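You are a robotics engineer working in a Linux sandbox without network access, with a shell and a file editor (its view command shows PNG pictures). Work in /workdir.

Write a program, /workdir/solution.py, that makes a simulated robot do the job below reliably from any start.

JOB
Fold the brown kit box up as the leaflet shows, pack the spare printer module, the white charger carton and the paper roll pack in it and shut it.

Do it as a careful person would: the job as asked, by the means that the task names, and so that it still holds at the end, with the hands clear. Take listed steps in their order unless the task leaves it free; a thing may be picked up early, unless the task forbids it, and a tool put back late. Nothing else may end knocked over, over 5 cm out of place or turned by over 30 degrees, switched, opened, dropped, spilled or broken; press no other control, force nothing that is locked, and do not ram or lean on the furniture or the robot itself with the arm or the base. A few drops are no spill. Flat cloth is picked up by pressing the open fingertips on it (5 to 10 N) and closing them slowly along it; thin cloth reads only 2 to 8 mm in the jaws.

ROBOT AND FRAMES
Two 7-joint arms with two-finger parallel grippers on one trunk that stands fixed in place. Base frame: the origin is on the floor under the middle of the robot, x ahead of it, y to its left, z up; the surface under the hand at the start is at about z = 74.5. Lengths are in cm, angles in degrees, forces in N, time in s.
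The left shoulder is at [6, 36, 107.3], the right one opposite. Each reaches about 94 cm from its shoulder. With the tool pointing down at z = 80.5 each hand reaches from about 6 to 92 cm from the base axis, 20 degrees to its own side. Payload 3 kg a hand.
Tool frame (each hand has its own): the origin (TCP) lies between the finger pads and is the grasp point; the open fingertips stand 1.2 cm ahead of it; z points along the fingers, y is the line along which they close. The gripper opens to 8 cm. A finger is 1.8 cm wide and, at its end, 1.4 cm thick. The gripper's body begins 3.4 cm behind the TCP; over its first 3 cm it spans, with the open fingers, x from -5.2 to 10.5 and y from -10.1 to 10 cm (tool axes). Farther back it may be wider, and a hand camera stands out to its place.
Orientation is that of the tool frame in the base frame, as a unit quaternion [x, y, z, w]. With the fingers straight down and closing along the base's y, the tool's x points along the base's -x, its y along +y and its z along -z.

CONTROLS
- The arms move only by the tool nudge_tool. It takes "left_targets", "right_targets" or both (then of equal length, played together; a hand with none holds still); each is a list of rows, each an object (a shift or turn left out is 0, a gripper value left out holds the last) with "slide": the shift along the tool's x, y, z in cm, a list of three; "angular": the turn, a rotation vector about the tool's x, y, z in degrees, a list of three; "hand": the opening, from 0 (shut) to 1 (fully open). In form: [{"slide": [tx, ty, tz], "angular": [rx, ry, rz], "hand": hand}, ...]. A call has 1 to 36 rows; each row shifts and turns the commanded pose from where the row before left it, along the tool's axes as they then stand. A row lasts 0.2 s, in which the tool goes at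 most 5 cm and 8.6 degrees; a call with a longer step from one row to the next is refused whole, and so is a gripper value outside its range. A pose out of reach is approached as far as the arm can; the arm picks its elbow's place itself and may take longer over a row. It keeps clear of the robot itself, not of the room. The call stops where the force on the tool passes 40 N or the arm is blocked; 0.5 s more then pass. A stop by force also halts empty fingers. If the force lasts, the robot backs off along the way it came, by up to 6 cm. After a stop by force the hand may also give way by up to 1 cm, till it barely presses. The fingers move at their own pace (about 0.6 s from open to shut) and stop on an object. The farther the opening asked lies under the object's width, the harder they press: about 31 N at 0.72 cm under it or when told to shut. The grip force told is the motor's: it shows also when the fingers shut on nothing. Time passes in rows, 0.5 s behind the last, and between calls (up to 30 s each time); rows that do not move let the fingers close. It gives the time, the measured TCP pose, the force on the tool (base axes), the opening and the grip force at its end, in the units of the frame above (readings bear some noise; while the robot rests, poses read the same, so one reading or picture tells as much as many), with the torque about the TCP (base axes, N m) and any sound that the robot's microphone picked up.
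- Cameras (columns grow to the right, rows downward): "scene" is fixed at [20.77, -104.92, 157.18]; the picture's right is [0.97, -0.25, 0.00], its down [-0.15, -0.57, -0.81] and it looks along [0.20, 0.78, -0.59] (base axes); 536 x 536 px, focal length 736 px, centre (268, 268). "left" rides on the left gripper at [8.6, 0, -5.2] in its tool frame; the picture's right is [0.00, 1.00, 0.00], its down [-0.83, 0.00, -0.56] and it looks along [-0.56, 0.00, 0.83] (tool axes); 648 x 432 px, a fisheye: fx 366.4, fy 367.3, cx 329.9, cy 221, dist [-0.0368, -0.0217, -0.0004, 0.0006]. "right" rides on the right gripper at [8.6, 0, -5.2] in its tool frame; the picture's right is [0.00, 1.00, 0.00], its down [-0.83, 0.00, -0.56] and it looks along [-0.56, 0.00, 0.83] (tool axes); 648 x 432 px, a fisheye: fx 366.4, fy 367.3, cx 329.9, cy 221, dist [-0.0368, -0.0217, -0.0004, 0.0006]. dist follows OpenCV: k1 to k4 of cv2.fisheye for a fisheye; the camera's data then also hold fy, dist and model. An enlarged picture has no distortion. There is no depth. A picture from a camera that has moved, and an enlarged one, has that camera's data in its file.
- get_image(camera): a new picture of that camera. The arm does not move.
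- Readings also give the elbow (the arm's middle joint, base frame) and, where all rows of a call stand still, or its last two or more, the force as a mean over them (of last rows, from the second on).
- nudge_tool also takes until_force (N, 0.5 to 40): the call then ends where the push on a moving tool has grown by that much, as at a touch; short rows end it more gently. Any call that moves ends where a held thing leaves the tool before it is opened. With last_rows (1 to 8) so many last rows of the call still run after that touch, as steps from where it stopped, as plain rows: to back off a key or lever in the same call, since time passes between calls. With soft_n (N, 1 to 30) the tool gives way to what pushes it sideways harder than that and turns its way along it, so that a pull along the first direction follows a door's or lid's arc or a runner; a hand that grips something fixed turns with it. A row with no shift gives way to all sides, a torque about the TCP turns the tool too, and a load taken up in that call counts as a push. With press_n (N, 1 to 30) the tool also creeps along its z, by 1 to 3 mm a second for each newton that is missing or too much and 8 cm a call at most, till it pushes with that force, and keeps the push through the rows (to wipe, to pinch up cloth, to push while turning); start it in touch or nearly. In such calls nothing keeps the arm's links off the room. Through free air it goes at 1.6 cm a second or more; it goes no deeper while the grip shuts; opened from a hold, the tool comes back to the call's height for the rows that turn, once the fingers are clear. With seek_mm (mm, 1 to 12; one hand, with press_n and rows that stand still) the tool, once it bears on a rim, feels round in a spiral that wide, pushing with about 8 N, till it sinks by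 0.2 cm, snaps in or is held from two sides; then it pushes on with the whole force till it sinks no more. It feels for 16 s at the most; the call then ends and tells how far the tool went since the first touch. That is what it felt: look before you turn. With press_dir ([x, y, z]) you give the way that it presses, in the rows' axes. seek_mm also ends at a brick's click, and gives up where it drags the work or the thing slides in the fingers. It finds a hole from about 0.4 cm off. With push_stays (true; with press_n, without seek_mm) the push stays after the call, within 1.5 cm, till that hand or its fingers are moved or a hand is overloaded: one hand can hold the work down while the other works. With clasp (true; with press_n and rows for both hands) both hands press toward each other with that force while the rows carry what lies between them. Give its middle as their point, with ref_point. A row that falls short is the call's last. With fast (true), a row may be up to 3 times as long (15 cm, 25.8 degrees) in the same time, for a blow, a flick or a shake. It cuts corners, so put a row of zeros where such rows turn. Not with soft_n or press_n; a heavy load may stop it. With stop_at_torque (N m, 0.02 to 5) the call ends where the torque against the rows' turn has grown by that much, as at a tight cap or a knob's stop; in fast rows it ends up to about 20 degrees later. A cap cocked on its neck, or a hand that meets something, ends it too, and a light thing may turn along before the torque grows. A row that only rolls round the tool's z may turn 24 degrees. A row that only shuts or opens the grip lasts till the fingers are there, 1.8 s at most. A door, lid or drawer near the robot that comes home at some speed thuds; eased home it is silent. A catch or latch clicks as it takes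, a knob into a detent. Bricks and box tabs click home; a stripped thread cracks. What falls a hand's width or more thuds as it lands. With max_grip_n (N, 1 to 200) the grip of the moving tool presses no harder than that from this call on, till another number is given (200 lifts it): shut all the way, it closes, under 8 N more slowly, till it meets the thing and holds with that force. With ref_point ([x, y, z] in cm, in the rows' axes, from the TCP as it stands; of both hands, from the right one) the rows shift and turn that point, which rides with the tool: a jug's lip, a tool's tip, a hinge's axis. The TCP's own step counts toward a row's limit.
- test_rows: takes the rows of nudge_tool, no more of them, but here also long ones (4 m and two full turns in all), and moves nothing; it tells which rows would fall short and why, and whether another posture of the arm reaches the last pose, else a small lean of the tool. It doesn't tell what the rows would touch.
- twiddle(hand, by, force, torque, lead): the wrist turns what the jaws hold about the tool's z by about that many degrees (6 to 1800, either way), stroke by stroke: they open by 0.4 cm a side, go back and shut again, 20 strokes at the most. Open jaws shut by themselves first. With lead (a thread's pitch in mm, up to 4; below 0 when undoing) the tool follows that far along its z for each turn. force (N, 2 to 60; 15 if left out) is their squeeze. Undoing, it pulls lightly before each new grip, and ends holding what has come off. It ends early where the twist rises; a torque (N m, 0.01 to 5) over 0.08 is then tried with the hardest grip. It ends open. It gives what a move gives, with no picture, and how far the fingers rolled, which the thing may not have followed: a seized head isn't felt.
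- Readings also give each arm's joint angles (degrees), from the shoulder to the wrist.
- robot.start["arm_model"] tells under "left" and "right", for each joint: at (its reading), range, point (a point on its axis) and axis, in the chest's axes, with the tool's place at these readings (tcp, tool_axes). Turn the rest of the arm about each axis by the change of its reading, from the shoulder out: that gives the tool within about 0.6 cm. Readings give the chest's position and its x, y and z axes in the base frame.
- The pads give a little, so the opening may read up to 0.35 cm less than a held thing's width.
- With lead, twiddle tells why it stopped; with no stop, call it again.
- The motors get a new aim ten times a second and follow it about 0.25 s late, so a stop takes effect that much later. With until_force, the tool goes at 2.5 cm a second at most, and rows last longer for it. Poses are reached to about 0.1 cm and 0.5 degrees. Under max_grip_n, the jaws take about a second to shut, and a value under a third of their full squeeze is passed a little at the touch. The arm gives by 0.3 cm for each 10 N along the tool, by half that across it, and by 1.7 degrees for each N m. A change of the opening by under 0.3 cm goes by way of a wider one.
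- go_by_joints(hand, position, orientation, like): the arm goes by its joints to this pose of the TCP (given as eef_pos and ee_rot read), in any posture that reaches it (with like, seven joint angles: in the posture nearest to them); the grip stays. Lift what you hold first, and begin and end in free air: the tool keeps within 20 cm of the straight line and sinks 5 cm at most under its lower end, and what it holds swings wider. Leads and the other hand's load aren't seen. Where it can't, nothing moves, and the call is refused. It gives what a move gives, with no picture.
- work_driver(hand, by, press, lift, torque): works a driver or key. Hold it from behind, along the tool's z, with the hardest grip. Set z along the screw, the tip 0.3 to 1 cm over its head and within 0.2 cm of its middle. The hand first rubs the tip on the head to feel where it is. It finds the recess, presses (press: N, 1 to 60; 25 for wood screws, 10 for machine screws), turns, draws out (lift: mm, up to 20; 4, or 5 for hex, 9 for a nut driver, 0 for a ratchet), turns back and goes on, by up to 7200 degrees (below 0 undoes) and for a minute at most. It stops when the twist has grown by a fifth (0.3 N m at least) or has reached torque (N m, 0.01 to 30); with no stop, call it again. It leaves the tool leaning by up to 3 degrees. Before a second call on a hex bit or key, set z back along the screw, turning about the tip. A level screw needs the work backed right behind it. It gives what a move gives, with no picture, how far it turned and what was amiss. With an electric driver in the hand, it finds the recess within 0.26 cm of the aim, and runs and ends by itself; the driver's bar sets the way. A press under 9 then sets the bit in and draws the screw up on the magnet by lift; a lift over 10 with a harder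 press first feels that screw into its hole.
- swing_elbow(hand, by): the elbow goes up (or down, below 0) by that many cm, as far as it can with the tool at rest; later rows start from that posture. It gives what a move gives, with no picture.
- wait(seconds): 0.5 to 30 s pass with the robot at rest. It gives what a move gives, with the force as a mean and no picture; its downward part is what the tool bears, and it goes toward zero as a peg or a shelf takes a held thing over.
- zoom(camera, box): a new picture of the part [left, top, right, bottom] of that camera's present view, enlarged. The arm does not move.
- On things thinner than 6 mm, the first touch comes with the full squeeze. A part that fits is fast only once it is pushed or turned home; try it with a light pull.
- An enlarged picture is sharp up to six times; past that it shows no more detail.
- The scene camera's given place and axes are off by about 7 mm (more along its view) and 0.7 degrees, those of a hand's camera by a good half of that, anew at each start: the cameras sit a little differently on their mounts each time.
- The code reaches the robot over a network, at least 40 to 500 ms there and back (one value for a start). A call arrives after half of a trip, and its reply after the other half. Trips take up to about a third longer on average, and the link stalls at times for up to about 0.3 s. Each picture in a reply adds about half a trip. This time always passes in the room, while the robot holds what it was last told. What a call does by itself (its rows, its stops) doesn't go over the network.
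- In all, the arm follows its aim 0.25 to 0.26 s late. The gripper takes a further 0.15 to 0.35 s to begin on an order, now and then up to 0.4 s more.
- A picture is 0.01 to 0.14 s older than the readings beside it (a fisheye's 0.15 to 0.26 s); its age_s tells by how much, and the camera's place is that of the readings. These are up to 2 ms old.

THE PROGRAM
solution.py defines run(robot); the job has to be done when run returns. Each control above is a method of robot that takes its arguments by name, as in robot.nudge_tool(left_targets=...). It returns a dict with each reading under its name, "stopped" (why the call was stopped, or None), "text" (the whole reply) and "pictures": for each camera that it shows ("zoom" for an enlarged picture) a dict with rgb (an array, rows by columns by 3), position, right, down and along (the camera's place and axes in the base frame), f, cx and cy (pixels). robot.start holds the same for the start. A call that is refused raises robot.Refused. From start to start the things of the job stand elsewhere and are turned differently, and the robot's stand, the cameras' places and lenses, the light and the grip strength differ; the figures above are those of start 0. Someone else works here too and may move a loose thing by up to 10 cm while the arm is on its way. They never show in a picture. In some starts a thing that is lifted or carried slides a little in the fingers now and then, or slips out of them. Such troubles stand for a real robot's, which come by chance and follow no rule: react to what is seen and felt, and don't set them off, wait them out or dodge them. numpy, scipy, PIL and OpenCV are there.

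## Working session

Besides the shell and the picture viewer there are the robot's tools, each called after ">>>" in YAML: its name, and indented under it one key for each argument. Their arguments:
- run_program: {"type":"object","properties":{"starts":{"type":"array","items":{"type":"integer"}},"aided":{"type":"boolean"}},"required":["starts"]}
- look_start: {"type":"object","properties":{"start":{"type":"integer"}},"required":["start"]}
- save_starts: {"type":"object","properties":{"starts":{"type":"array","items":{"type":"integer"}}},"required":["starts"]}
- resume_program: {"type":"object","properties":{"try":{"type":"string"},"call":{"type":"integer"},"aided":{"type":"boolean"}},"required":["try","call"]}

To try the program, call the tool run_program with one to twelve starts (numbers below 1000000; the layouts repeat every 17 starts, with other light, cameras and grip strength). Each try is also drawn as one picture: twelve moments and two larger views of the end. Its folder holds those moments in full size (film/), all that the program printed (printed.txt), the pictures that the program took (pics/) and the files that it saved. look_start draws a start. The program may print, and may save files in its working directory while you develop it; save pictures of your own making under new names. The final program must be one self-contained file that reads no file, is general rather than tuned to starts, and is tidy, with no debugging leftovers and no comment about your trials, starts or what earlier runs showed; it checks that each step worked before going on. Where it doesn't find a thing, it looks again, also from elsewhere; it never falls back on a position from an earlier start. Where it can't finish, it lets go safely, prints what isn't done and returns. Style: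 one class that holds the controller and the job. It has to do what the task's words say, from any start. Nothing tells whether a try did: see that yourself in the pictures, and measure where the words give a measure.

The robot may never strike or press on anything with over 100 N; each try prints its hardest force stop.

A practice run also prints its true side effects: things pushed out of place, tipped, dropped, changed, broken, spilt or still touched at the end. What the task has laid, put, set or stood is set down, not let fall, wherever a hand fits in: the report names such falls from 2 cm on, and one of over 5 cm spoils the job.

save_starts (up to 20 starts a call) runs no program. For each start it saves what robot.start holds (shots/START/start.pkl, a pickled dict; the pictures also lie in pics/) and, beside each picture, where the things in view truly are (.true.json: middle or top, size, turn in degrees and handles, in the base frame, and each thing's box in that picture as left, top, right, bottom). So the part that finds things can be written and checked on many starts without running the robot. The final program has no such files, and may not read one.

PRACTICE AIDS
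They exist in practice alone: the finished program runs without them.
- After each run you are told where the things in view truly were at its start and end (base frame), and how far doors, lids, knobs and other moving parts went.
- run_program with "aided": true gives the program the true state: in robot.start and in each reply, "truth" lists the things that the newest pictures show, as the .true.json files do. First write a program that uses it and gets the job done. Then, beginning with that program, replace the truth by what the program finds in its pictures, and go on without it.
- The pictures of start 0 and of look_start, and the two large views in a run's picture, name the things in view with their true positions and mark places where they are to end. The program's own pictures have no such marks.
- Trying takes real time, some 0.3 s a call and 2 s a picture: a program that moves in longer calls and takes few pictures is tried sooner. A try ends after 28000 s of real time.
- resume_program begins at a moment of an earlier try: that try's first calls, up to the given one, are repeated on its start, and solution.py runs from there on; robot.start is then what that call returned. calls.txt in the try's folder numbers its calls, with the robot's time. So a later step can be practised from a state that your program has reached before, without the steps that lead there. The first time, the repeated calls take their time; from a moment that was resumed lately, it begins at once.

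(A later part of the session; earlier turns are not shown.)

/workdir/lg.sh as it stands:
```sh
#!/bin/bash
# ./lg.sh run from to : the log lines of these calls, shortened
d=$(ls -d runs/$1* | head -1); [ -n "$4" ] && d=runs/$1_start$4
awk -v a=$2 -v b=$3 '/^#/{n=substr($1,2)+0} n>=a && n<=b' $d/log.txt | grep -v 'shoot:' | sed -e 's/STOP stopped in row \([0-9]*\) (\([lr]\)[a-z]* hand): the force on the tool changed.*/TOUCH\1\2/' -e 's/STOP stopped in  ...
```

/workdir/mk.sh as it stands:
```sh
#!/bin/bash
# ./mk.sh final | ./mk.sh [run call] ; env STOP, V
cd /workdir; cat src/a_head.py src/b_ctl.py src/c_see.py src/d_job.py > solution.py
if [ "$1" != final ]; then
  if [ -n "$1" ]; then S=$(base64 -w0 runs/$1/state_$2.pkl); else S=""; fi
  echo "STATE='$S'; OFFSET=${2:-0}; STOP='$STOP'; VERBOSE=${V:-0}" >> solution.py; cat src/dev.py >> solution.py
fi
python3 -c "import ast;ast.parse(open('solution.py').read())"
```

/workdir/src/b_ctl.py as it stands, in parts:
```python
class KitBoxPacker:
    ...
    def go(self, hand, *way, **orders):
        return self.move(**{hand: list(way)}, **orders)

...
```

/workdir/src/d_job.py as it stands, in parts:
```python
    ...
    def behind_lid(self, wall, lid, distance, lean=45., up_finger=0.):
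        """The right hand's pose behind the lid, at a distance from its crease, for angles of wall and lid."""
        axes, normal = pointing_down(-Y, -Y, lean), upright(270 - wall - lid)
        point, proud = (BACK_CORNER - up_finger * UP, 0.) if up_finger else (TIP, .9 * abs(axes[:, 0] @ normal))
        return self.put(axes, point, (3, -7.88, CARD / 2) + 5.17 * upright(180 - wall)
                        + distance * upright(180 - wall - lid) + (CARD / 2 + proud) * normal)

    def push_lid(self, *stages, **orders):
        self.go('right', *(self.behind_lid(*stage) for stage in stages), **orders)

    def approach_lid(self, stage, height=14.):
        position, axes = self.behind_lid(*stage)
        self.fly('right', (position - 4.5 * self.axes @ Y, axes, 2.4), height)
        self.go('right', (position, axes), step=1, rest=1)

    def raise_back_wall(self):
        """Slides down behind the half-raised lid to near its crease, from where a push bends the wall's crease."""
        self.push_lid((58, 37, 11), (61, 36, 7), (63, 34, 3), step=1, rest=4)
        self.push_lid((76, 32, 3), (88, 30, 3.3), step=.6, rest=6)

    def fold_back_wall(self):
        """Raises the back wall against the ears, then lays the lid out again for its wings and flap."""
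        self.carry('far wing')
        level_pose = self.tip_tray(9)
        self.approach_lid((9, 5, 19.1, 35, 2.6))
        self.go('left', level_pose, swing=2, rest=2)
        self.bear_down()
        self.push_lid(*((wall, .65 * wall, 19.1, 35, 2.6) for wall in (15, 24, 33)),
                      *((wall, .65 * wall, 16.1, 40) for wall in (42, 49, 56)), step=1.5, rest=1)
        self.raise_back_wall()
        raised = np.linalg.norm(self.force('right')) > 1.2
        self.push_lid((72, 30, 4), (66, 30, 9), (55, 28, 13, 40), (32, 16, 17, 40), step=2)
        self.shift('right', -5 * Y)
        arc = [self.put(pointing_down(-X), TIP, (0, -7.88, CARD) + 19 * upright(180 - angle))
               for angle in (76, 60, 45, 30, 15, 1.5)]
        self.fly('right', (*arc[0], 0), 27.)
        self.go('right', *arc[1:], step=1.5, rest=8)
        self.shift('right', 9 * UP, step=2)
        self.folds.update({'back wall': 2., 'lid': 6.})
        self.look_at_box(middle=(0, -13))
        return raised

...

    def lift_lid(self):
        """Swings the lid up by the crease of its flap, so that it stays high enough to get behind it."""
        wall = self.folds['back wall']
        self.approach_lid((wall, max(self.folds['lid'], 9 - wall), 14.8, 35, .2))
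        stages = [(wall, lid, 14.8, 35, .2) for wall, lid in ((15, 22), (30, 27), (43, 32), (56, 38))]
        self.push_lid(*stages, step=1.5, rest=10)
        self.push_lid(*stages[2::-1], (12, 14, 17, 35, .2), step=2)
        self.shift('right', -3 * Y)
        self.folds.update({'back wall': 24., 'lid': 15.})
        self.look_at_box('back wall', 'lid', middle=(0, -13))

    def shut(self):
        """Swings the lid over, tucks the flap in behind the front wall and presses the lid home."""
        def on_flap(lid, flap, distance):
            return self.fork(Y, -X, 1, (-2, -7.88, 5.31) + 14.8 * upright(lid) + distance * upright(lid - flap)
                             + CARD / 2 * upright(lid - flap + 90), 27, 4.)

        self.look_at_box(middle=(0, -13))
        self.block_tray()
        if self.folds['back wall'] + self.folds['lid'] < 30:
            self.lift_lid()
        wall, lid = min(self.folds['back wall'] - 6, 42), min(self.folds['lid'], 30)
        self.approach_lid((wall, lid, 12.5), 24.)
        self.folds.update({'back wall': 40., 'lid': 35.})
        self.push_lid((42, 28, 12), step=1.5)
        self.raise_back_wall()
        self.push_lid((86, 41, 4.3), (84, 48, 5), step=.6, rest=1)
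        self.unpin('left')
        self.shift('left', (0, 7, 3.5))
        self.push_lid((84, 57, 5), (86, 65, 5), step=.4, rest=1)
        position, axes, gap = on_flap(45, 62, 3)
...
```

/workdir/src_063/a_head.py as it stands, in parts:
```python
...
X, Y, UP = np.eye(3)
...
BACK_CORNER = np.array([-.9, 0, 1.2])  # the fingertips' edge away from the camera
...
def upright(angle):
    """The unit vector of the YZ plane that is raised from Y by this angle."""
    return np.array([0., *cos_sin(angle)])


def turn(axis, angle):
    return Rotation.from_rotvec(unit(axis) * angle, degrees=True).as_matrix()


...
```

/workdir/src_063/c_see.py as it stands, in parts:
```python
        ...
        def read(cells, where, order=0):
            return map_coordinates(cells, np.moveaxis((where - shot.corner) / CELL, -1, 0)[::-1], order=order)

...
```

```bash
cd /workdir; W=210 ./lg.sh 064 332 356 | sed -e 's/fw=90 iw=9. lbe=84 lfe=90 llw=91 ls=90//' ; tail -25 runs/064_start12/joints.txt | head -8
```

```text
#333 746 look:618<look_at_box:629 l[-5.42 31.23 25.9] F[-0.4 0.3 -0.2] o7.98 r[1.98 -12.84 29.02] F[0.2 0.2 0.4] o7.97 box[0.2 -0.1 0.1] -0  l=9 lf=56 rbe=87 rfe=90 rlw=90 
 locate True [48.53 -1.17 -1.98] share 1.00 fw=90 bw=0 l=8 f=58 ns=91 nw=90 nbe=82 nfe=90 fs=90 fw=91 fbe=83 ffe=89
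#335 750 block_tray:1176<shut:1198 r[-2.6 -46.97 26.14] F[0.2 -0.3 -0.1] o7.97 box[-0.1 -0.1 0.1] -0  l=9 lf=56 rbe=87 rfe=90 rlw=90 rs=90 wt=83
#336 755 block_tray:1177<shut:1198 l[-3.91 7.71 8.52] F[0.9 -0.3 -0.1] o1.63 box[-0.1 -0.1 0.1] -0  l=9 lf=56 rbe=87 rfe=90 rlw=90 rs=90 wt=83
#337 756 block_tray:1177<shut:1198 l[-4.05 7.69 7.99] F[0.2 0. 0.6] o1.63 box[-0.1 -0.1 0.1] -0  l=9 lf=56 rbe=87 rfe=90 rlw=90 rs=90 wt=83
#338 758 touch_down:321<block_tray:1178 l[-4.03 7.66 6.96] F[0.4 0.4 0.8] o1.63 box[-0.1 -0.1 0.1] -0  l=9 lf=56 rbe=87 rfe=90 rlw=90 rs=90 wt=83 TOUCH5l
#339 759 touch_down:324<block_tray:1178 l[-4.02 7.65 6.92] F[-3.7 0.7 17.] o1.61 box[-0.1 -0.1 0.1] -0  l=9 lf=56 rbe=87 rfe=90 rlw=90 rs=90 wt=84
#340 763 approach_lid:1072<lift_lid:1183 r[2.88 -33.49 3.41] F[-0.2 0.3 0.] o2.46 box[-0.1 -0.1 0.1] -0  l=9 lf=56 rbe=87 rfe=90 rlw=90 rs=90 wt=84
#341 764 approach_lid:1072<lift_lid:1183 r[3.13 -33.5 2.63] F[1.6 0.4 0.] o2.46 box[-0.1 -0.1 0.2] -0  l=9 lf=56 rbe=87 rfe=90 rlw=90 rs=90 wt=84
#342 766 approach_lid:1073<lift_lid:1183 r[3.07 -28.99 2.57] F[-0.1 -2.1 -0.3] o2.46 box[-0.1 -0.1 0.1] -0  l=9 lf=56 rbe=87 rfe=90 rlw=90 rs=90 wt=84
#343 772 push_lid:1068<lift_lid:1185 r[3.19 -11.17 19.38] F[-0.4 -0.6 -0.1] o2.46 box[-0.1 -0.1 0.1] -0 fw=90 iw=95 lbe=84 lfe=90 llw=91 ls=89 l=48 lf=56 rbe=87 rfe=90 rlw=90 rs=90 wt=84
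#344 776 push_lid:1068<lift_lid:1186 r[3.09 -29.73 8.74] F[0.7 0.2 0.1] o2.46 box[-0.1 -0.1 0.1] -0 fw=90 iw=95 lbe=84 lfe=90 llw=91 ls=89 l=17 lf=56 rbe=87 rfe=90 rlw=90 rs=90 wt=84
#345 776 lift_lid:1187<shut:1200 r[3.14 -32.68 8.68] F[-0.3 -0.6 0.5] o2.46 box[-0.1 -0.1 0.1] -0 fw=90 iw=95 lbe=84 lfe=90 llw=91 ls=89 l=15 lf=56 rbe=87 rfe=90 rlw=90 rs=90 wt=84
#346 781 look:618<look_at_box:629 r[2.22 -12.94 28.98] F[-0.2 0.2 -0.1] o7.96 box[-0.1 -0.1 0.1] -0 fw=90 iw=95 lbe=84 lfe=90 llw=91 ls=89 l=15 lf=56 rbe=87 rfe=90 rlw=90 rs=90 wt=84
 locate True [48.53 -1.16 -2.08] share 0.99 fw=91 bw=-1 l=14 f=56 ns=90 nw=90 nbe=82 nfe=90 fs=90 fw=89 fbe=81 ffe=89
#348 787 approach_lid:1072<shut:1202 r[3.01 -30.74 3.15] F[-5.3 4. 12.7] o2.38 box[-0.1 -0.1 0.1] 0 fw=90 iw=94 lbe=84 lfe=90 llw=91 ls=89 l=13 lf=56 rbe=87 rfe=90 rlw=90 rs=90 wt=85 FORCESTOP24r
#349 789 unpin:329<let_go:338 l[-3.96 7.7 7.78] F[-0.7 -0.3 -0.2] o1.63 box[-0.1 -0.1 0.1] 0 fw=90 iw=94 lbe=84 lfe=90 llw=91 ls=89 l=13 lf=56 rbe=87 rfe=90 rlw=90 rs=90 wt=85
#350 790 unpin:329<let_go:338 r[2.96 -30.64 4.08] F[0.4 -0.9 -0.4] o2.38 box[-0.1 -0.1 0.1] 0 fw=90 iw=94 lbe=84 lfe=90 llw=91 ls=89 l=13 lf=56 rbe=87 rfe=90 rlw=90 rs=90 wt=85
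#351 795 let_go:339<recover:1263 l[-5.74 30.93 26.16] F[0.3 0.4 -0.2] o1.63 r[-2.83 -46.99 26.1] F[-0.1 -0.4 -0.] o2.38 box[-0.1 -0.1 0.1] 0 fw=90 iw=94 lbe=84 lfe=90 llw=91 ls=89 l=14 lf=56 rbe=87 rfe=90 rlw=9
#352 799 look:618<look_at_box:629 l[-5.67 30.95 25.89] F[0.2 0.3 0.2] o1.63 r[2.16 -7.21 29.13] F[0.1 0.5 0.3] o7.99 box[-0.1 -0.1 0.1] 0 fw=90 iw=94 lbe=84 lfe=90 llw=91 ls=89 l=14 lf=56 rbe=87 rfe=90 rlw=90 r
 locate True [48.54 -1.27 -1.89] share 1.00 fw=89 bw=2 l=10 f=62 ns=91 nw=90 nbe=83 nfe=90 fs=90 fw=91 fbe=87 ffe=89
#354 802 look:618<look_at_box:629 l[-5.56 31.16 26.] F[-0.1 -0.1 0.3] o1.63 r[2.21 -12.87 29.03] F[-0.2 0. -0.] o7.99 box[-0.1 -0. 0.1] -0 fw=90 iw=94 lbe=84 lfe=90 llw=91 ls=89 l=14 lf=56 rbe=87 rfe=90 rlw=90 
 locate True [48.53 -1.18 -2.08] share 1.00 fw=91 bw=-1 l=13 f=56 ns=91 nw=90 nbe=82 nfe=90 fs=90 fw=89 fbe=86 ffe=89
#356 806 block_tray:1176<shut:1198 r[-2.85 -46.98 26.13] F[0.1 -0.5 -0.] o7.99 box[-0.1 -0.1 0.1] 0 fw=90 iw=94 lbe=84 lfe=90 llw=91 ls=89 l=14 lf=56 rbe=87 rfe=90 rlw=90 rs=90 wt=85
#389 look:618 l [45  7 81] q[  20   20   11  139   91   33 -147] e[ 23  28 134] r [ 50 -14 104] q[ 24   9  -2 110  11  89  19] e[ 18 -31 137]
#391 approach_lid:1072 l [45  7 81] q[  20   20   11  139   91   33 -147] e[ 23  28 134] r [ 50 -32  78] q[  11   27  -17  136   75   55 -158] e[ 27 -34 132]
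#392 unpin:329 l [45  7 82] q[  20   18   11  140   90   33 -146] e[ 22  28 135] r [ 50 -32  78] q[  11   27  -17  136   75   56 -158] e[ 27 -35 132]
#393 unpin:329 l [45  7 82] q[  20   18   11  140   90   33 -146] e[ 22  28 135] r [ 50 -32  79] q[  11   26  -18  136   74   56 -157] e[ 27 -35 132]
#394 let_go:339 l [ 44  30 100] q[-10 -24  19 153  10  50   1] e[  1  32 139] r [ 44 -48 101] q[-12 -21  -6 151  -3  50 -15] e[  2 -36 140]
#395 look:618 l [ 44  30 101] q[-10 -25  19 153  10  51   1] e[  0  32 139] r [ 50  -8 104] q[ 10  15  19 103  10  89  27] e[ 21 -31 136]
#397 look:618 l [ 44  30 101] q[-10 -25  19 153  10  51   1] e[  0  32 139] r [ 50 -14 103] q[  6  10  16 110   9  88  21] e[ 19 -32 137]
#399 block_tray:1176 l [ 44  30 101] q[-10 -25  19 153  10  51   1] e[  0  32 139] r [ 44 -48 101] q[-12 -21  -6 151  -3  50 -16] e[  2 -36 140]
```

View /workdir/runs/064_start12/film.png

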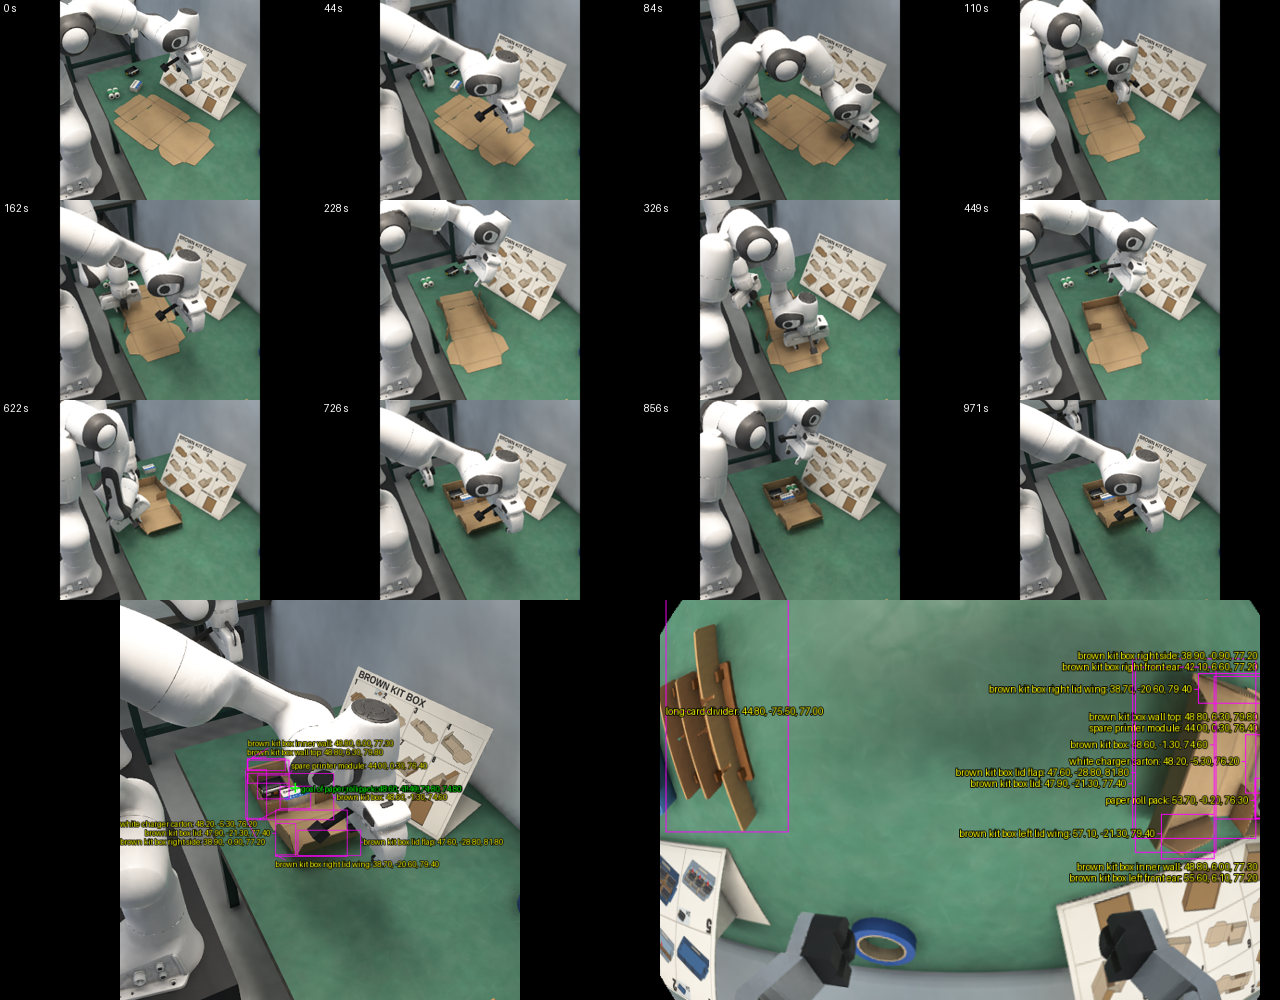

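```bash
cd /workdir
python3 - <<'EOF'
p='src/d_job.py'; s=open(p).read()
a=s.index("    def lift_lid(self):"); b=s.index("    def shut(self):")
s=s[:a]+'''    def lift_lid(self):
        """Swings the lid upright by the crease of its flap, then walks the two fingers over that crease."""
        def rocked(distance, ahead, lower):
            position, axes = self.behind_lid(56, 38, distance, 40, .2)
            spin = self.axes @ turn(UP, 14 * ahead) @ turn(Y, 14 * lower) @ self.axes.T
            return position + (axes - spin @ axes) @ BACK_CORNER, spin @ axes

        wall = self.folds['back wall']
        lid = max(self.folds['lid'], 9 - wall)
        self.approach_lid((wall, lid, 14.8, 35, .2), 26.)
        self.push_lid(*((*angles, 14.8, 35, .2) for angles in ((15, 22), (30, 27), (43, 32), (56, 38))
                        if sum(angles) > wall + lid), step=1.5)
        self.go('right', rocked(14.8, -1, 0), rocked(13.8, -1, 1), rocked(13.8, 1, 1), rocked(12.8, 1, 0), swing=5)

'''+s[b:]
a=s.index("        if self.folds['back wall'] + self.folds['lid'] < 30:"); b=s.index("        self.raise_back_wall()\n        self.push_lid((86, 41")
s=s[:a]+'''        self.lift_lid()
        self.folds.update({'back wall': 20., 'lid': 30.})
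'''+s[b:]
s=s.replace("(position - 4.5 * self.axes @ Y, axes, 2.4), height)","(position - 4.5 * self.axes @ Y, axes, 6.), height)")
open(p,'w').write(s)
EOF
V=1 ./mk.sh 063_start12 332
```

```text
(no output)
```

>>> resume_program:
  try: "063_start12"
  call: 332
  aided: true

```text
start 12: the program ran to its end; ended at 822 s after 32 calls; force stops 0; side effects: none; picture: runs/065_start12/film.png
truly, at the start (base frame, cm): brown kit box middle [44.4, -19.6, 74.6], turned -159.0 degrees; spare printer module middle [49.7, 20.7, 76.1], turned -163.0 degrees; brown kit box inside top [44.5, -19.8, 74.8], turned -159.0 degrees; white charger carton middle [46.7, 6.9, 75.9], turned 42.0 degrees; paper roll pack middle [33.2, 6.4, 76.0], turned -97.0 degrees; brown kit box left back ear middle [59.6, -24.9, 74.6], turned to 0.0 degrees (shut 90.0, open 0.0); brown kit box back wall middle [48.3, -29.4, 74.6], turned to -0.0 degrees (shut 90.0, open 0.0); brown kit box left lid wing middle [62.4, -34.9, 74.6], turned to 0.0 degrees (shut 90.0, open 0.0); brown kit box left side middle [55.8, -15.2, 74.6], turned to 0.0 degrees (shut 90.0, open 0.0); brown kit box lid middle [51.9, -38.7, 74.6], turned to 0.0 degrees (shut 90.0, open 0.0); leaflet middle [76.0, -12.1, 87.8], turned -71.0 degrees; brown kit box lid flap middle [55.3, -47.5, 74.6], turned to 0.0 degrees (shut 90.0, open 0.0); brown kit box right back ear middle [36.9, -33.8, 74.6], turned to 0.0 degrees (shut 90.0, open 0.0); brown kit box left front ear middle [52.0, -5.4, 74.6], turned to -0.0 degrees (shut 90.0, open 0.0); brown kit box right lid wing middle [41.6, -43.0, 74.6], turned to 0.0 degrees (shut 90.0, open 0.0); brown kit box inner wall middle [38.5, -4.6, 74.6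], turned to -0.0 degrees (shut 90.0, open 0.0)
truly, at the end (base frame, cm): brown kit box middle [48.5, -0.6, 74.6], turned 178.0 degrees; spare printer module middle [45.0, 0.8, 76.4], turned 178.0 degrees; brown kit box inside top [48.5, -0.7, 74.8], turned 178.0 degrees; white charger carton middle [48.1, -4.7, 76.2], turned -1.0 degrees; paper roll pack middle [52.7, 0.5, 76.3], turned -93.0 degrees; brown kit box wall top middle [48.7, 7.0, 79.8], turned to 84.1 degrees (shut 90.0, open 0.0); brown kit box lid flap middle [48.7, 5.8, 79.3], turned to 82.8 degrees (shut 90.0, open 0.0); brown kit box right front ear middle [41.9, 7.2, 77.3], turned to 89.9 degrees (shut 90.0, open 0.0); brown kit box front wall middle [48.7, 7.4, 77.2], turned to 89.5 degrees (shut 90.0, open 0.0); brown kit box inner wall middle [48.7, 6.6, 77.3], turned to 95.1 degrees (shut 90.0, open 0.0); long card divider middle [44.8, -75.5, 77.0], turned 0.0 degrees; brown kit box lid middle [48.4, -2.0, 80.5], turned to 93.6 degrees (shut 90.0, open 0.0); brown kit box right lid wing middle [40.0, -1.2, 78.7], turned to 112.3 degrees (shut 90.0, open 0.0); brown kit box right side middle [38.8, -0.3, 77.2], turned to 88.7 degrees (shut 90.0, open 0.0); short card divider middle [44.8, -80.0, 77.0], turned 0.0 degrees; brown kit box left lid wing middle [56.9, -1.7, 78.7], turned to 112.4 degrees (shut 90.0, open 0.0)
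truly, parts that move: brown kit box left back ear turns from 90 (shut) to 0 (open) degrees: 0 at the start, 0 to 172 on the way, 172 at the end; brown kit box back wall turns from 90 (shut) to 0 (open) degrees: -0 at the start, -0 to 83.1 on the way, 80 at the end; brown kit box left lid wing turns from 90 (shut) to 0 (open) degrees: 0 at the start, 0 to 117.4 on the way, 112.4 at the end; brown kit box left side turns from 90 (shut) to 0 (open) degrees: 0 at the start, 0 to 89.6 on the way, 88.7 at the end; brown kit box lid turns from 90 (shut) to 0 (open) degrees: 0 at the start, 0 to 94.4 on the way, 93.6 at the end; brown kit box lid flap turns from 90 (shut) to 0 (open) degrees: 0 at the start, 0 to 97.4 on the way, 82.8 at the end; brown kit box right back ear turns from 90 (shut) to 0 (open) degrees: 0 at the start, 0 to 172 on the way, 172 at the end; brown kit box left front ear turns from 90 (shut) to 0 (open) degrees: -0 at the start, -0 to 89.6 on the way, 89.6 at the end
#363 the lid  [-0.03  0.16  0.4 ] 80 93
The box is folded, packed and shut.
```

```bash
cd /workdir; W=260 ./lg.sh 065 339 366 | sed -e 's/fw=90 //; s/lfe=90 //; s/rfe=90 //; s/ls=.. //; s/rs=.. //; s/wt=..//; s/iw=.. //; s/:[0-9]*<[a-z_]*:[0-9]*//'
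```

```text
#339 759 touch_down l[-3.93 7.71 6.93] F[-2.7 0.7 16.5] o1.61 box[-0.1 -0.1 0.1] -0 lbe=84 llw=91 l=9 lf=56 rbe=87 rlw=90 
#340 764 approach_lid r[2.9 -33.51 3.44] F[-0.5 -0.5 0.6] o5.96 box[-0.1 -0.1 0.1] -0 lbe=84 llw=91 l=9 lf=56 rbe=87 rlw=90 
#341 765 approach_lid r[3.1 -33.47 2.7] F[0.9 -0.2 -0.2] o5.96 box[-0.1 -0.1 0.1] -0 lbe=84 llw=91 l=9 lf=55 rbe=87 rlw=90 
#342 767 approach_lid r[3.06 -28.92 2.65] F[0.7 0.9 0.5] o5.96 box[-0.1 -0.1 0.1] -0 lbe=84 llw=91 l=10 lf=55 rbe=87 rlw=90 
#343 771 push_lid r[3.08 -11.12 19.47] F[-0.8 -0.3 0.] o5.96 box[-0.1 -0.1 0.1] -0 lbe=86 llw=91 l=48 lf=55 rbe=87 rlw=90 
#344 775 lift_lid r[3.34 -11.23 17.3] F[-0.6 -0.4 0.2] o5.96 box[-0.1 -0.1 0.1] -0 bw=51 lbe=87 llw=91 l=51 lf=55 rbe=87 rlw=90 
#345 778 push_lid r[3.12 -11.48 8.73] F[-0.6 -2.6 5.] o5.97 box[-0.1 -0.1 0.1] -0 bw=35 lbe=88 llw=91 l=78 lf=55 rbe=87 rlw=90 
#346 782 push_lid r[3.17 -7.69 9.19] F[1. -2.8 1.9] o5.96 box[0. -0. 0.1] -0 bw=63 lbe=156 llw=104 l=72 lf=55 rbe=87 rlw=104 
#347 783 push_lid r[3.01 -6.11 9.87] F[0.3 -2.1 0.5] o5.96 box[0. -0. 0.2] -0 bw=78 lbe=160 llw=104 l=58 lf=55 rbe=87 rlw=103 
#348 784 unpin l[-3.96 7.77 7.15] F[0.1 0.6 -0.4] o1.62 box[0. -0. 0.1] 1 bw=78 lbe=160 llw=104 l=58 lf=55 rbe=87 rlw=103 
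#349 785 shut l[-4.23 14.8 10.68] F[0.2 -0.5 -0.8] o1.62 box[0. 0.1 0.1] -0 bw=77 lbe=159 llw=104 l=58 lf=55 rbe=161 rlw=103 
#350 787 push_lid r[3.04 -4.85 8.88] F[-1.2 -1.2 2.9] o5.98 box[0. 0.1 0.1] -0 bw=80 lbe=169 llw=103 l=73 lf=55 rbe=170 rlw=102 
#351 791 shut l[-2.03 6.27 16.98] F[-0.3 0.7 0.] o4.03 box[0. 0.1 0.1] -0 bw=80 lbe=169 llw=102 l=73 lf=55 rbe=171 rlw=101 
#352 793 shut l[-1.91 6.92 11.41] F[-1. -0.1 0.4] o4.04 box[0. 0.1 0.1] -0 bw=81 lbe=170 llw=102 l=75 lf=57 rbe=171 rlw=100 
#353 794 shut r[3.08 -5.5 9.99] F[-0.2 -0.1 -0.1] o5.98 box[0. 0.1 0.1] -0 bw=81 lbe=170 llw=102 l=75 lf=57 rbe=171 rlw=100 
#354 798 shut r[3.01 -9.4 4.72] F[0.6 -2.2 0.2] o5.98 box[-0. 0.5 0.1] -0 bw=83 lbe=171 llw=101 l=72 lf=64 rbe=171 rlw=100 
#355 802 shut l[-1.93 5.42 8.33] F[-0.2 3.7 3.] o4.03 box[-0. 0.5 0.1] -0 bw=82 lbe=172 llw=103 l=84 lf=97 rbe=171 rlw=103 
#356 804 shut l[-1.92 4.82 8.72] F[-0.2 0.6 4.8] o3.96 box[-0. 0.6 0.1] -0 bw=82 fw=89 lbe=172 llw=105 l=88 lf=86 rbe=171 rlw=105 
#357 806 shut l[-1.93 4.8 7.63] F[0.1 -0.2 0.] o3.96 box[-0. 0.6 0.1] -0 bw=81 fw=89 lbe=172 llw=117 l=94 lf=83 rbe=171 rlw=117  TOUCH7l
#358 809 shut l[-1.9 4.85 11.67] F[-0.2 -0.3 -0.6] o3.96 box[-0. 0.6 0.1] -0 bw=80 lbe=172 llw=115 l=94 lf=83 rbe=171 rlw=115 
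#359 810 shut r[3.1 -12.46 4.71] F[-0.2 -0.5 -0.3] o5.98 box[-0. 0.6 0.1] -0 bw=80 lbe=172 llw=113 l=94 lf=83 rbe=172 rlw=113 
#360 814 look l[-5.57 30.99 25.98] F[0.2 -0.3 0.1] o3.96 r[-0.62 -7.27 27.15] F[-0.2 0.1 0.3] o7.96 box[-0. 0.6 0.1] -0 bw=80 lbe=172 llw=112 l=94 lf=83 rbe=172 rlw=112 
#361 815 untwist 
#362 817 untwist 
 locate True [48.47 -0.44 -1.6] share 1.00 fw=91 bw=80 l=93 f=86 ns=90 nw=90 nbe=85 nfe=90 fs=89 fw=91 fbe=85 ffe=89
 #363 the lid [-0.03 0.16 0.4] 80 93 | bw=80 lbe=172 llw=112 l=94 lf=83 rbe=172 rlw=112 
#364 822 let_go l[-5.27 30.25 26.07] F[-0.1 0.2 0.] o3.96 r[-3.05 -47.65 26.] F[-0. -0.8 -0.] o7.96 box[0. -0.2 0.1] -0 bw=80 lbe=172 llw=112 l=94 lf=83 rbe=172 rlw=112 
```

View /workdir/runs/065_start12/film.png

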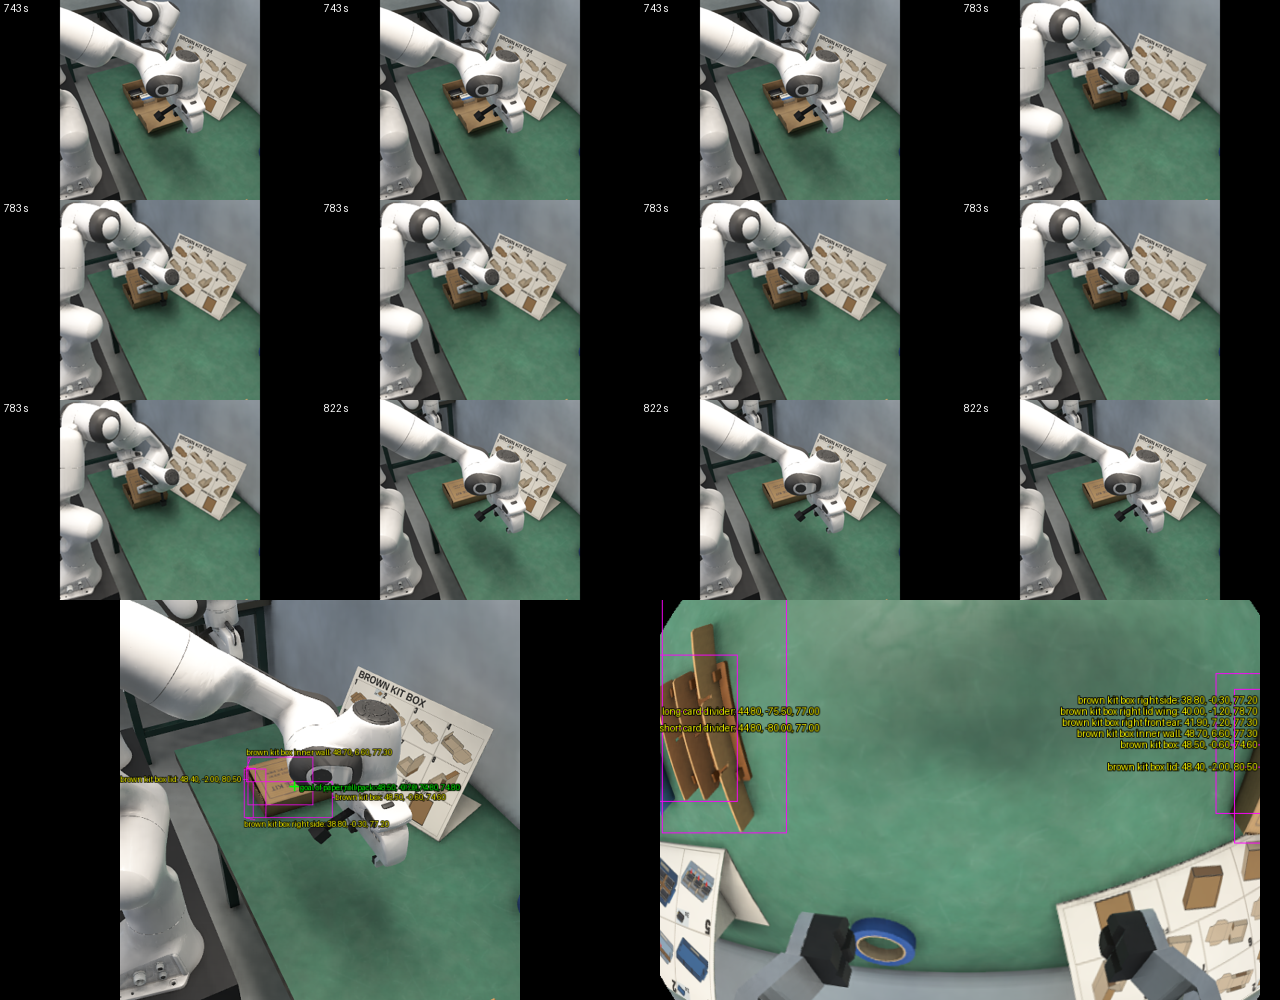

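```bash
cd /workdir
python3 - <<'EOF'
p='src/d_job.py'; s=open(p).read()
a=s.index("    def raise_back_wall(self):"); b=s.index("    def fold_back_wall(self):")
s=s[:a]+'''    def raise_back_wall(self, distance):
        """Slides down behind the half-raised lid to near its crease and pushes the back wall upright.

        The fingers wipe to and fro on the way, or their friction would buckle the lid's crease.
        """
        way = []
        for leg, down_to in enumerate(np.arange(distance, 2.4, -.7)):
            position, axes = self.behind_lid(np.interp(down_to, (3, 12), (63, 57)), 35, down_to)
            way.append((position + (1.5 if leg % 2 else -3.5) * self.axes @ X, axes))
        self.go('right', *way, step=1.7)
        self.push_lid((66, 33, 2.8), (77, 31, 3.2), (89, 30, 3.6), step=.6, rest=8)

'''+s[b:]
s=s.replace("        self.raise_back_wall()\n        raised","        self.raise_back_wall(15.5)\n        raised").replace("self.raise_back_wall()","self.raise_back_wall(12.5)")
open(p,'w').write(s)
EOF
V=1 ./mk.sh 063_start12 332
cat > l2.sh <<'EOF'
#!/bin/bash
W=${W:-300} ./lg.sh "$@" | sed -e 's/fw=90 //; s/[lr]fe=\(89\|90\) //g; s/[lr]s=\(89\|90\) //g; s/wt=8.//; s/iw=9. //; s/:[0-9]*<[a-z_]*:[0-9]*//; s/box\[-\?0\.[012]\? -\?0\.[012]\? 0.[12]\] -\?[01] //'
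EOF
chmod +x l2.sh
```

```text
(no output)
```

>>> resume_program:
  try: "063_start12"
  call: 332
  aided: true

```text
start 12: the program ran to its end; ended at 830 s after 33 calls; force stops 0; side effects: none; picture: runs/066_start12/film.png
truly, at the start (base frame, cm): brown kit box middle [44.4, -19.6, 74.6], turned -159.0 degrees; spare printer module middle [49.7, 20.7, 76.1], turned -163.0 degrees; brown kit box inside top [44.5, -19.8, 74.8], turned -159.0 degrees; white charger carton middle [46.7, 6.9, 75.9], turned 42.0 degrees; paper roll pack middle [33.2, 6.4, 76.0], turned -97.0 degrees; brown kit box left back ear middle [59.6, -24.9, 74.6], turned to 0.0 degrees (shut 90.0, open 0.0); brown kit box back wall middle [48.3, -29.4, 74.6], turned to -0.0 degrees (shut 90.0, open 0.0); brown kit box left lid wing middle [62.4, -34.9, 74.6], turned to 0.0 degrees (shut 90.0, open 0.0); brown kit box left side middle [55.8, -15.2, 74.6], turned to 0.0 degrees (shut 90.0, open 0.0); brown kit box lid middle [51.9, -38.7, 74.6], turned to 0.0 degrees (shut 90.0, open 0.0); leaflet middle [76.0, -12.1, 87.8], turned -71.0 degrees; brown kit box lid flap middle [55.3, -47.5, 74.6], turned to 0.0 degrees (shut 90.0, open 0.0); brown kit box right back ear middle [36.9, -33.8, 74.6], turned to 0.0 degrees (shut 90.0, open 0.0); brown kit box left front ear middle [52.0, -5.4, 74.6], turned to -0.0 degrees (shut 90.0, open 0.0); brown kit box right lid wing middle [41.6, -43.0, 74.6], turned to 0.0 degrees (shut 90.0, open 0.0); brown kit box inner wall middle [38.5, -4.6, 74.6], turned to -0.0 degrees (shut 90.0, open 0.0)
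truly, at the end (base frame, cm): brown kit box middle [48.4, -0.9, 74.6], turned 178.0 degrees; spare printer module middle [43.9, 0.7, 76.4], turned 178.0 degrees; brown kit box inside top [48.4, -1.1, 74.8], turned 178.0 degrees; white charger carton middle [48.1, -5.0, 76.2], turned -1.0 degrees; paper roll pack middle [53.6, 0.2, 76.3], turned -92.0 degrees; brown kit box wall top middle [48.7, 6.7, 79.8], turned to 84.3 degrees (shut 90.0, open 0.0); brown kit box front wall middle [48.7, 7.0, 77.2], turned to 89.5 degrees (shut 90.0, open 0.0); brown kit box inner wall middle [48.7, 6.3, 77.3], turned to 94.8 degrees (shut 90.0, open 0.0); brown kit box lid flap middle [48.7, 5.9, 77.1], turned to 85.8 degrees (shut 90.0, open 0.0); long card divider middle [44.8, -75.5, 77.0], turned 0.0 degrees; brown kit box lid middle [48.4, -1.6, 79.5], turned to 94.0 degrees (shut 90.0, open 0.0); brown kit box right side middle [38.8, -0.6, 77.2], turned to 89.8 degrees (shut 90.0, open 0.0); brown kit box right lid wing middle [39.2, -1.0, 77.5], turned to 89.5 degrees (shut 90.0, open 0.0); short card divider middle [44.8, -80.0, 77.0], turned 0.0 degrees; divider holder middle [44.8, -80.0, 75.4], turned -90.0 degrees; brown kit box left lid wing middle [57.6, -1.6, 77.5], turned to 90.7 degrees (shut 90.0, open 0.0)
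truly, parts that move: brown kit box left back ear turns from 90 (shut) to 0 (open) degrees: 0 at the start, 0 to 90.1 on the way, 89.5 at the end; brown kit box back wall turns from 90 (shut) to 0 (open) degrees: -0 at the start, -0 to 90.5 on the way, 88.1 at the end; brown kit box left lid wing turns from 90 (shut) to 0 (open) degrees: 0 at the start, 0 to 90.8 on the way, 90.7 at the end; brown kit box left side turns from 90 (shut) to 0 (open) degrees: 0 at the start, 0 to 89.6 on the way, 89.6 at the end; brown kit box lid turns from 90 (shut) to 0 (open) degrees: 0 at the start, 0 to 94 on the way, 94 at the end; brown kit box lid flap turns from 90 (shut) to 0 (open) degrees: 0 at the start, 0 to 99.3 on the way, 85.8 at the end; brown kit box right back ear turns from 90 (shut) to 0 (open) degrees: 0 at the start, 0 to 90 on the way, 89.5 at the end; brown kit box left front ear turns from 90 (shut) to 0 (open) degrees: -0 at the start, -0 to 89.6 on the way, 89.6 at the end
#364 the lid  [0.03 0.12 0.23] 89 93
The box is folded, packed and shut.
```

```bash
cd /workdir; ./l2.sh 066 342 370
```

```text
#342 766 approach_lid r[3.11 -28.93 2.67] F[-0.4 -1.3 -0.3] o5.96 lbe=84 llw=91 l=10 lf=55 rbe=87 rlw=90 
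#343 771 push_lid r[3.16 -11.07 19.37] F[-0.2 -0.8 0.5] o5.96 lbe=86 llw=91 l=49 lf=55 rbe=87 rlw=90 
#344 774 lift_lid r[3.4 -11.24 17.29] F[-1.2 -1.2 -1.3] o5.96 bw=50 lbe=87 llw=91 l=51 lf=55 rbe=87 rlw=90 
#345 782 raise_back_wall r[4.66 -11.26 10.26] F[-0.9 -1.1 1.4] o5.97 bw=57 lbe=87 llw=91 l=45 lf=54 rbe=88 rlw=90 
#346 785 raise_back_wall r[-0.36 -11.33 8.21] F[2.2 -0.9 0.5] o5.96 bw=60 lbe=88 llw=91 l=44 lf=53 rbe=88 rlw=90 
#347 789 push_lid r[3.03 -7.34 9.34] F[0.4 -1. 0.2] o5.97 bw=86 lbe=89 llw=91 l=39 lf=53 rbe=89 rlw=90 
#348 791 push_lid r[3.08 -6. 9.82] F[-0.2 -0.6 1.] o5.98 bw=90 lbe=90 llw=91 l=40 lf=53 rbe=89 rlw=90 
#349 792 unpin l[-4.07 7.72 7.13] F[-1. -0.6 0.4] o1.65 bw=90 lbe=90 llw=91 l=40 lf=53 rbe=89 rlw=90 
#350 793 shut l[-3.98 14.73 10.65] F[-1.2 -0.3 0.8] o1.65 bw=90 lbe=90 llw=91 l=40 lf=53 rbe=90 rlw=90 
#351 795 push_lid r[3.07 -4.93 8.74] F[1.4 -2.7 1.8] o5.97 bw=90 lbe=90 llw=91 l=59 lf=53 rbe=90 rlw=90 
#352 799 shut l[-1.93 6.25 17.11] F[0.9 0.4 -0.6] o4.03 bw=90 lbe=90 llw=91 l=60 lf=53 rbe=90 rlw=90 
#353 801 shut l[-2.02 7.07 11.31] F[-1.1 -0.5 1.1] o4.03 bw=90 lbe=90 llw=91 l=67 lf=60 rbe=90 rlw=90 
#354 802 shut r[3.05 -5.48 9.91] F[0. 0. -0.1] o5.97 bw=90 lbe=90 llw=91 l=67 lf=60 rbe=90 rlw=90 
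#355 806 shut r[3.06 -9.32 4.62] F[-0.3 -1.7 0.7] o5.97 bw=90 lbe=90 llw=91 l=67 lf=61 rbe=90 rlw=90 
#356 810 shut l[-2.01 5.52 8.16] F[0.3 4.1 2.] o4.05 bw=89 lbe=90 llw=91 l=78 lf=99 rbe=90 rlw=90 
#357 813 shut l[-2. 4.93 8.49] F[0.4 -1.1 1.5] o4.0 box[-0.1 0.3 0.1] 0 bw=88 fw=89 lbe=90 llw=91 l=82 lf=94 rbe=90 rlw=90 
#358 815 shut l[-2.02 4.99 6.49] F[-0.3 2.5 4.2] o3.97 box[-0.1 0.3 0.1] 0 bw=88 lbe=90 llw=91 l=94 lf=86 rbe=90 rlw=90 
#359 817 shut l[-1.95 4.91 10.39] F[-0.9 -0.3 -0.4] o3.99 box[-0.1 0.3 0.1] 0 bw=88 lbe=90 llw=91 l=94 lf=86 rbe=90 rlw=90 
#360 819 shut r[2.99 -12.31 4.74] F[0.1 1.3 0.3] o5.97 box[-0.1 0.3 0.1] 0 bw=88 lbe=90 llw=91 l=94 lf=86 rbe=90 rlw=90 
#361 822 look l[-5.54 31.03 26.03] F[0. -0.1 0.2] o3.99 r[-0.34 -7.31 27.14] F[-0.5 -0.3 0.4] o7.97 box[-0.1 0.3 0.1] 0 bw=88 lbe=90 llw=91 l=94 lf=86 rbe=90 rlw=90 
#362 824 untwist 
#363 826 untwist 
 locate True [48.43 -0.78 -1.77] share 1.00 bw=89 l=93 f=86 ns=91 nw=90 nbe=85 nfe=90 fs=90 fw=90 fbe=85 ffe=89
 #364 the lid [0.03 0.12 0.23] 89 93 | bw=88 lbe=90 llw=91 l=94 lf=86 rbe=90 rlw=90 
#365 830 let_go l[-5.32 30.58 26.02] F[-0. 0. 0.2] o3.99 r[-2.85 -47.51 25.9] F[0.1 -0.9 -0.1] o7.97 bw=88 lbe=90 llw=91 l=94 lf=86 rbe=90 rlw=90 
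```

```bash
cd /workdir; cp -r src src_066; ./mk.sh
```

```text
(no output)
```

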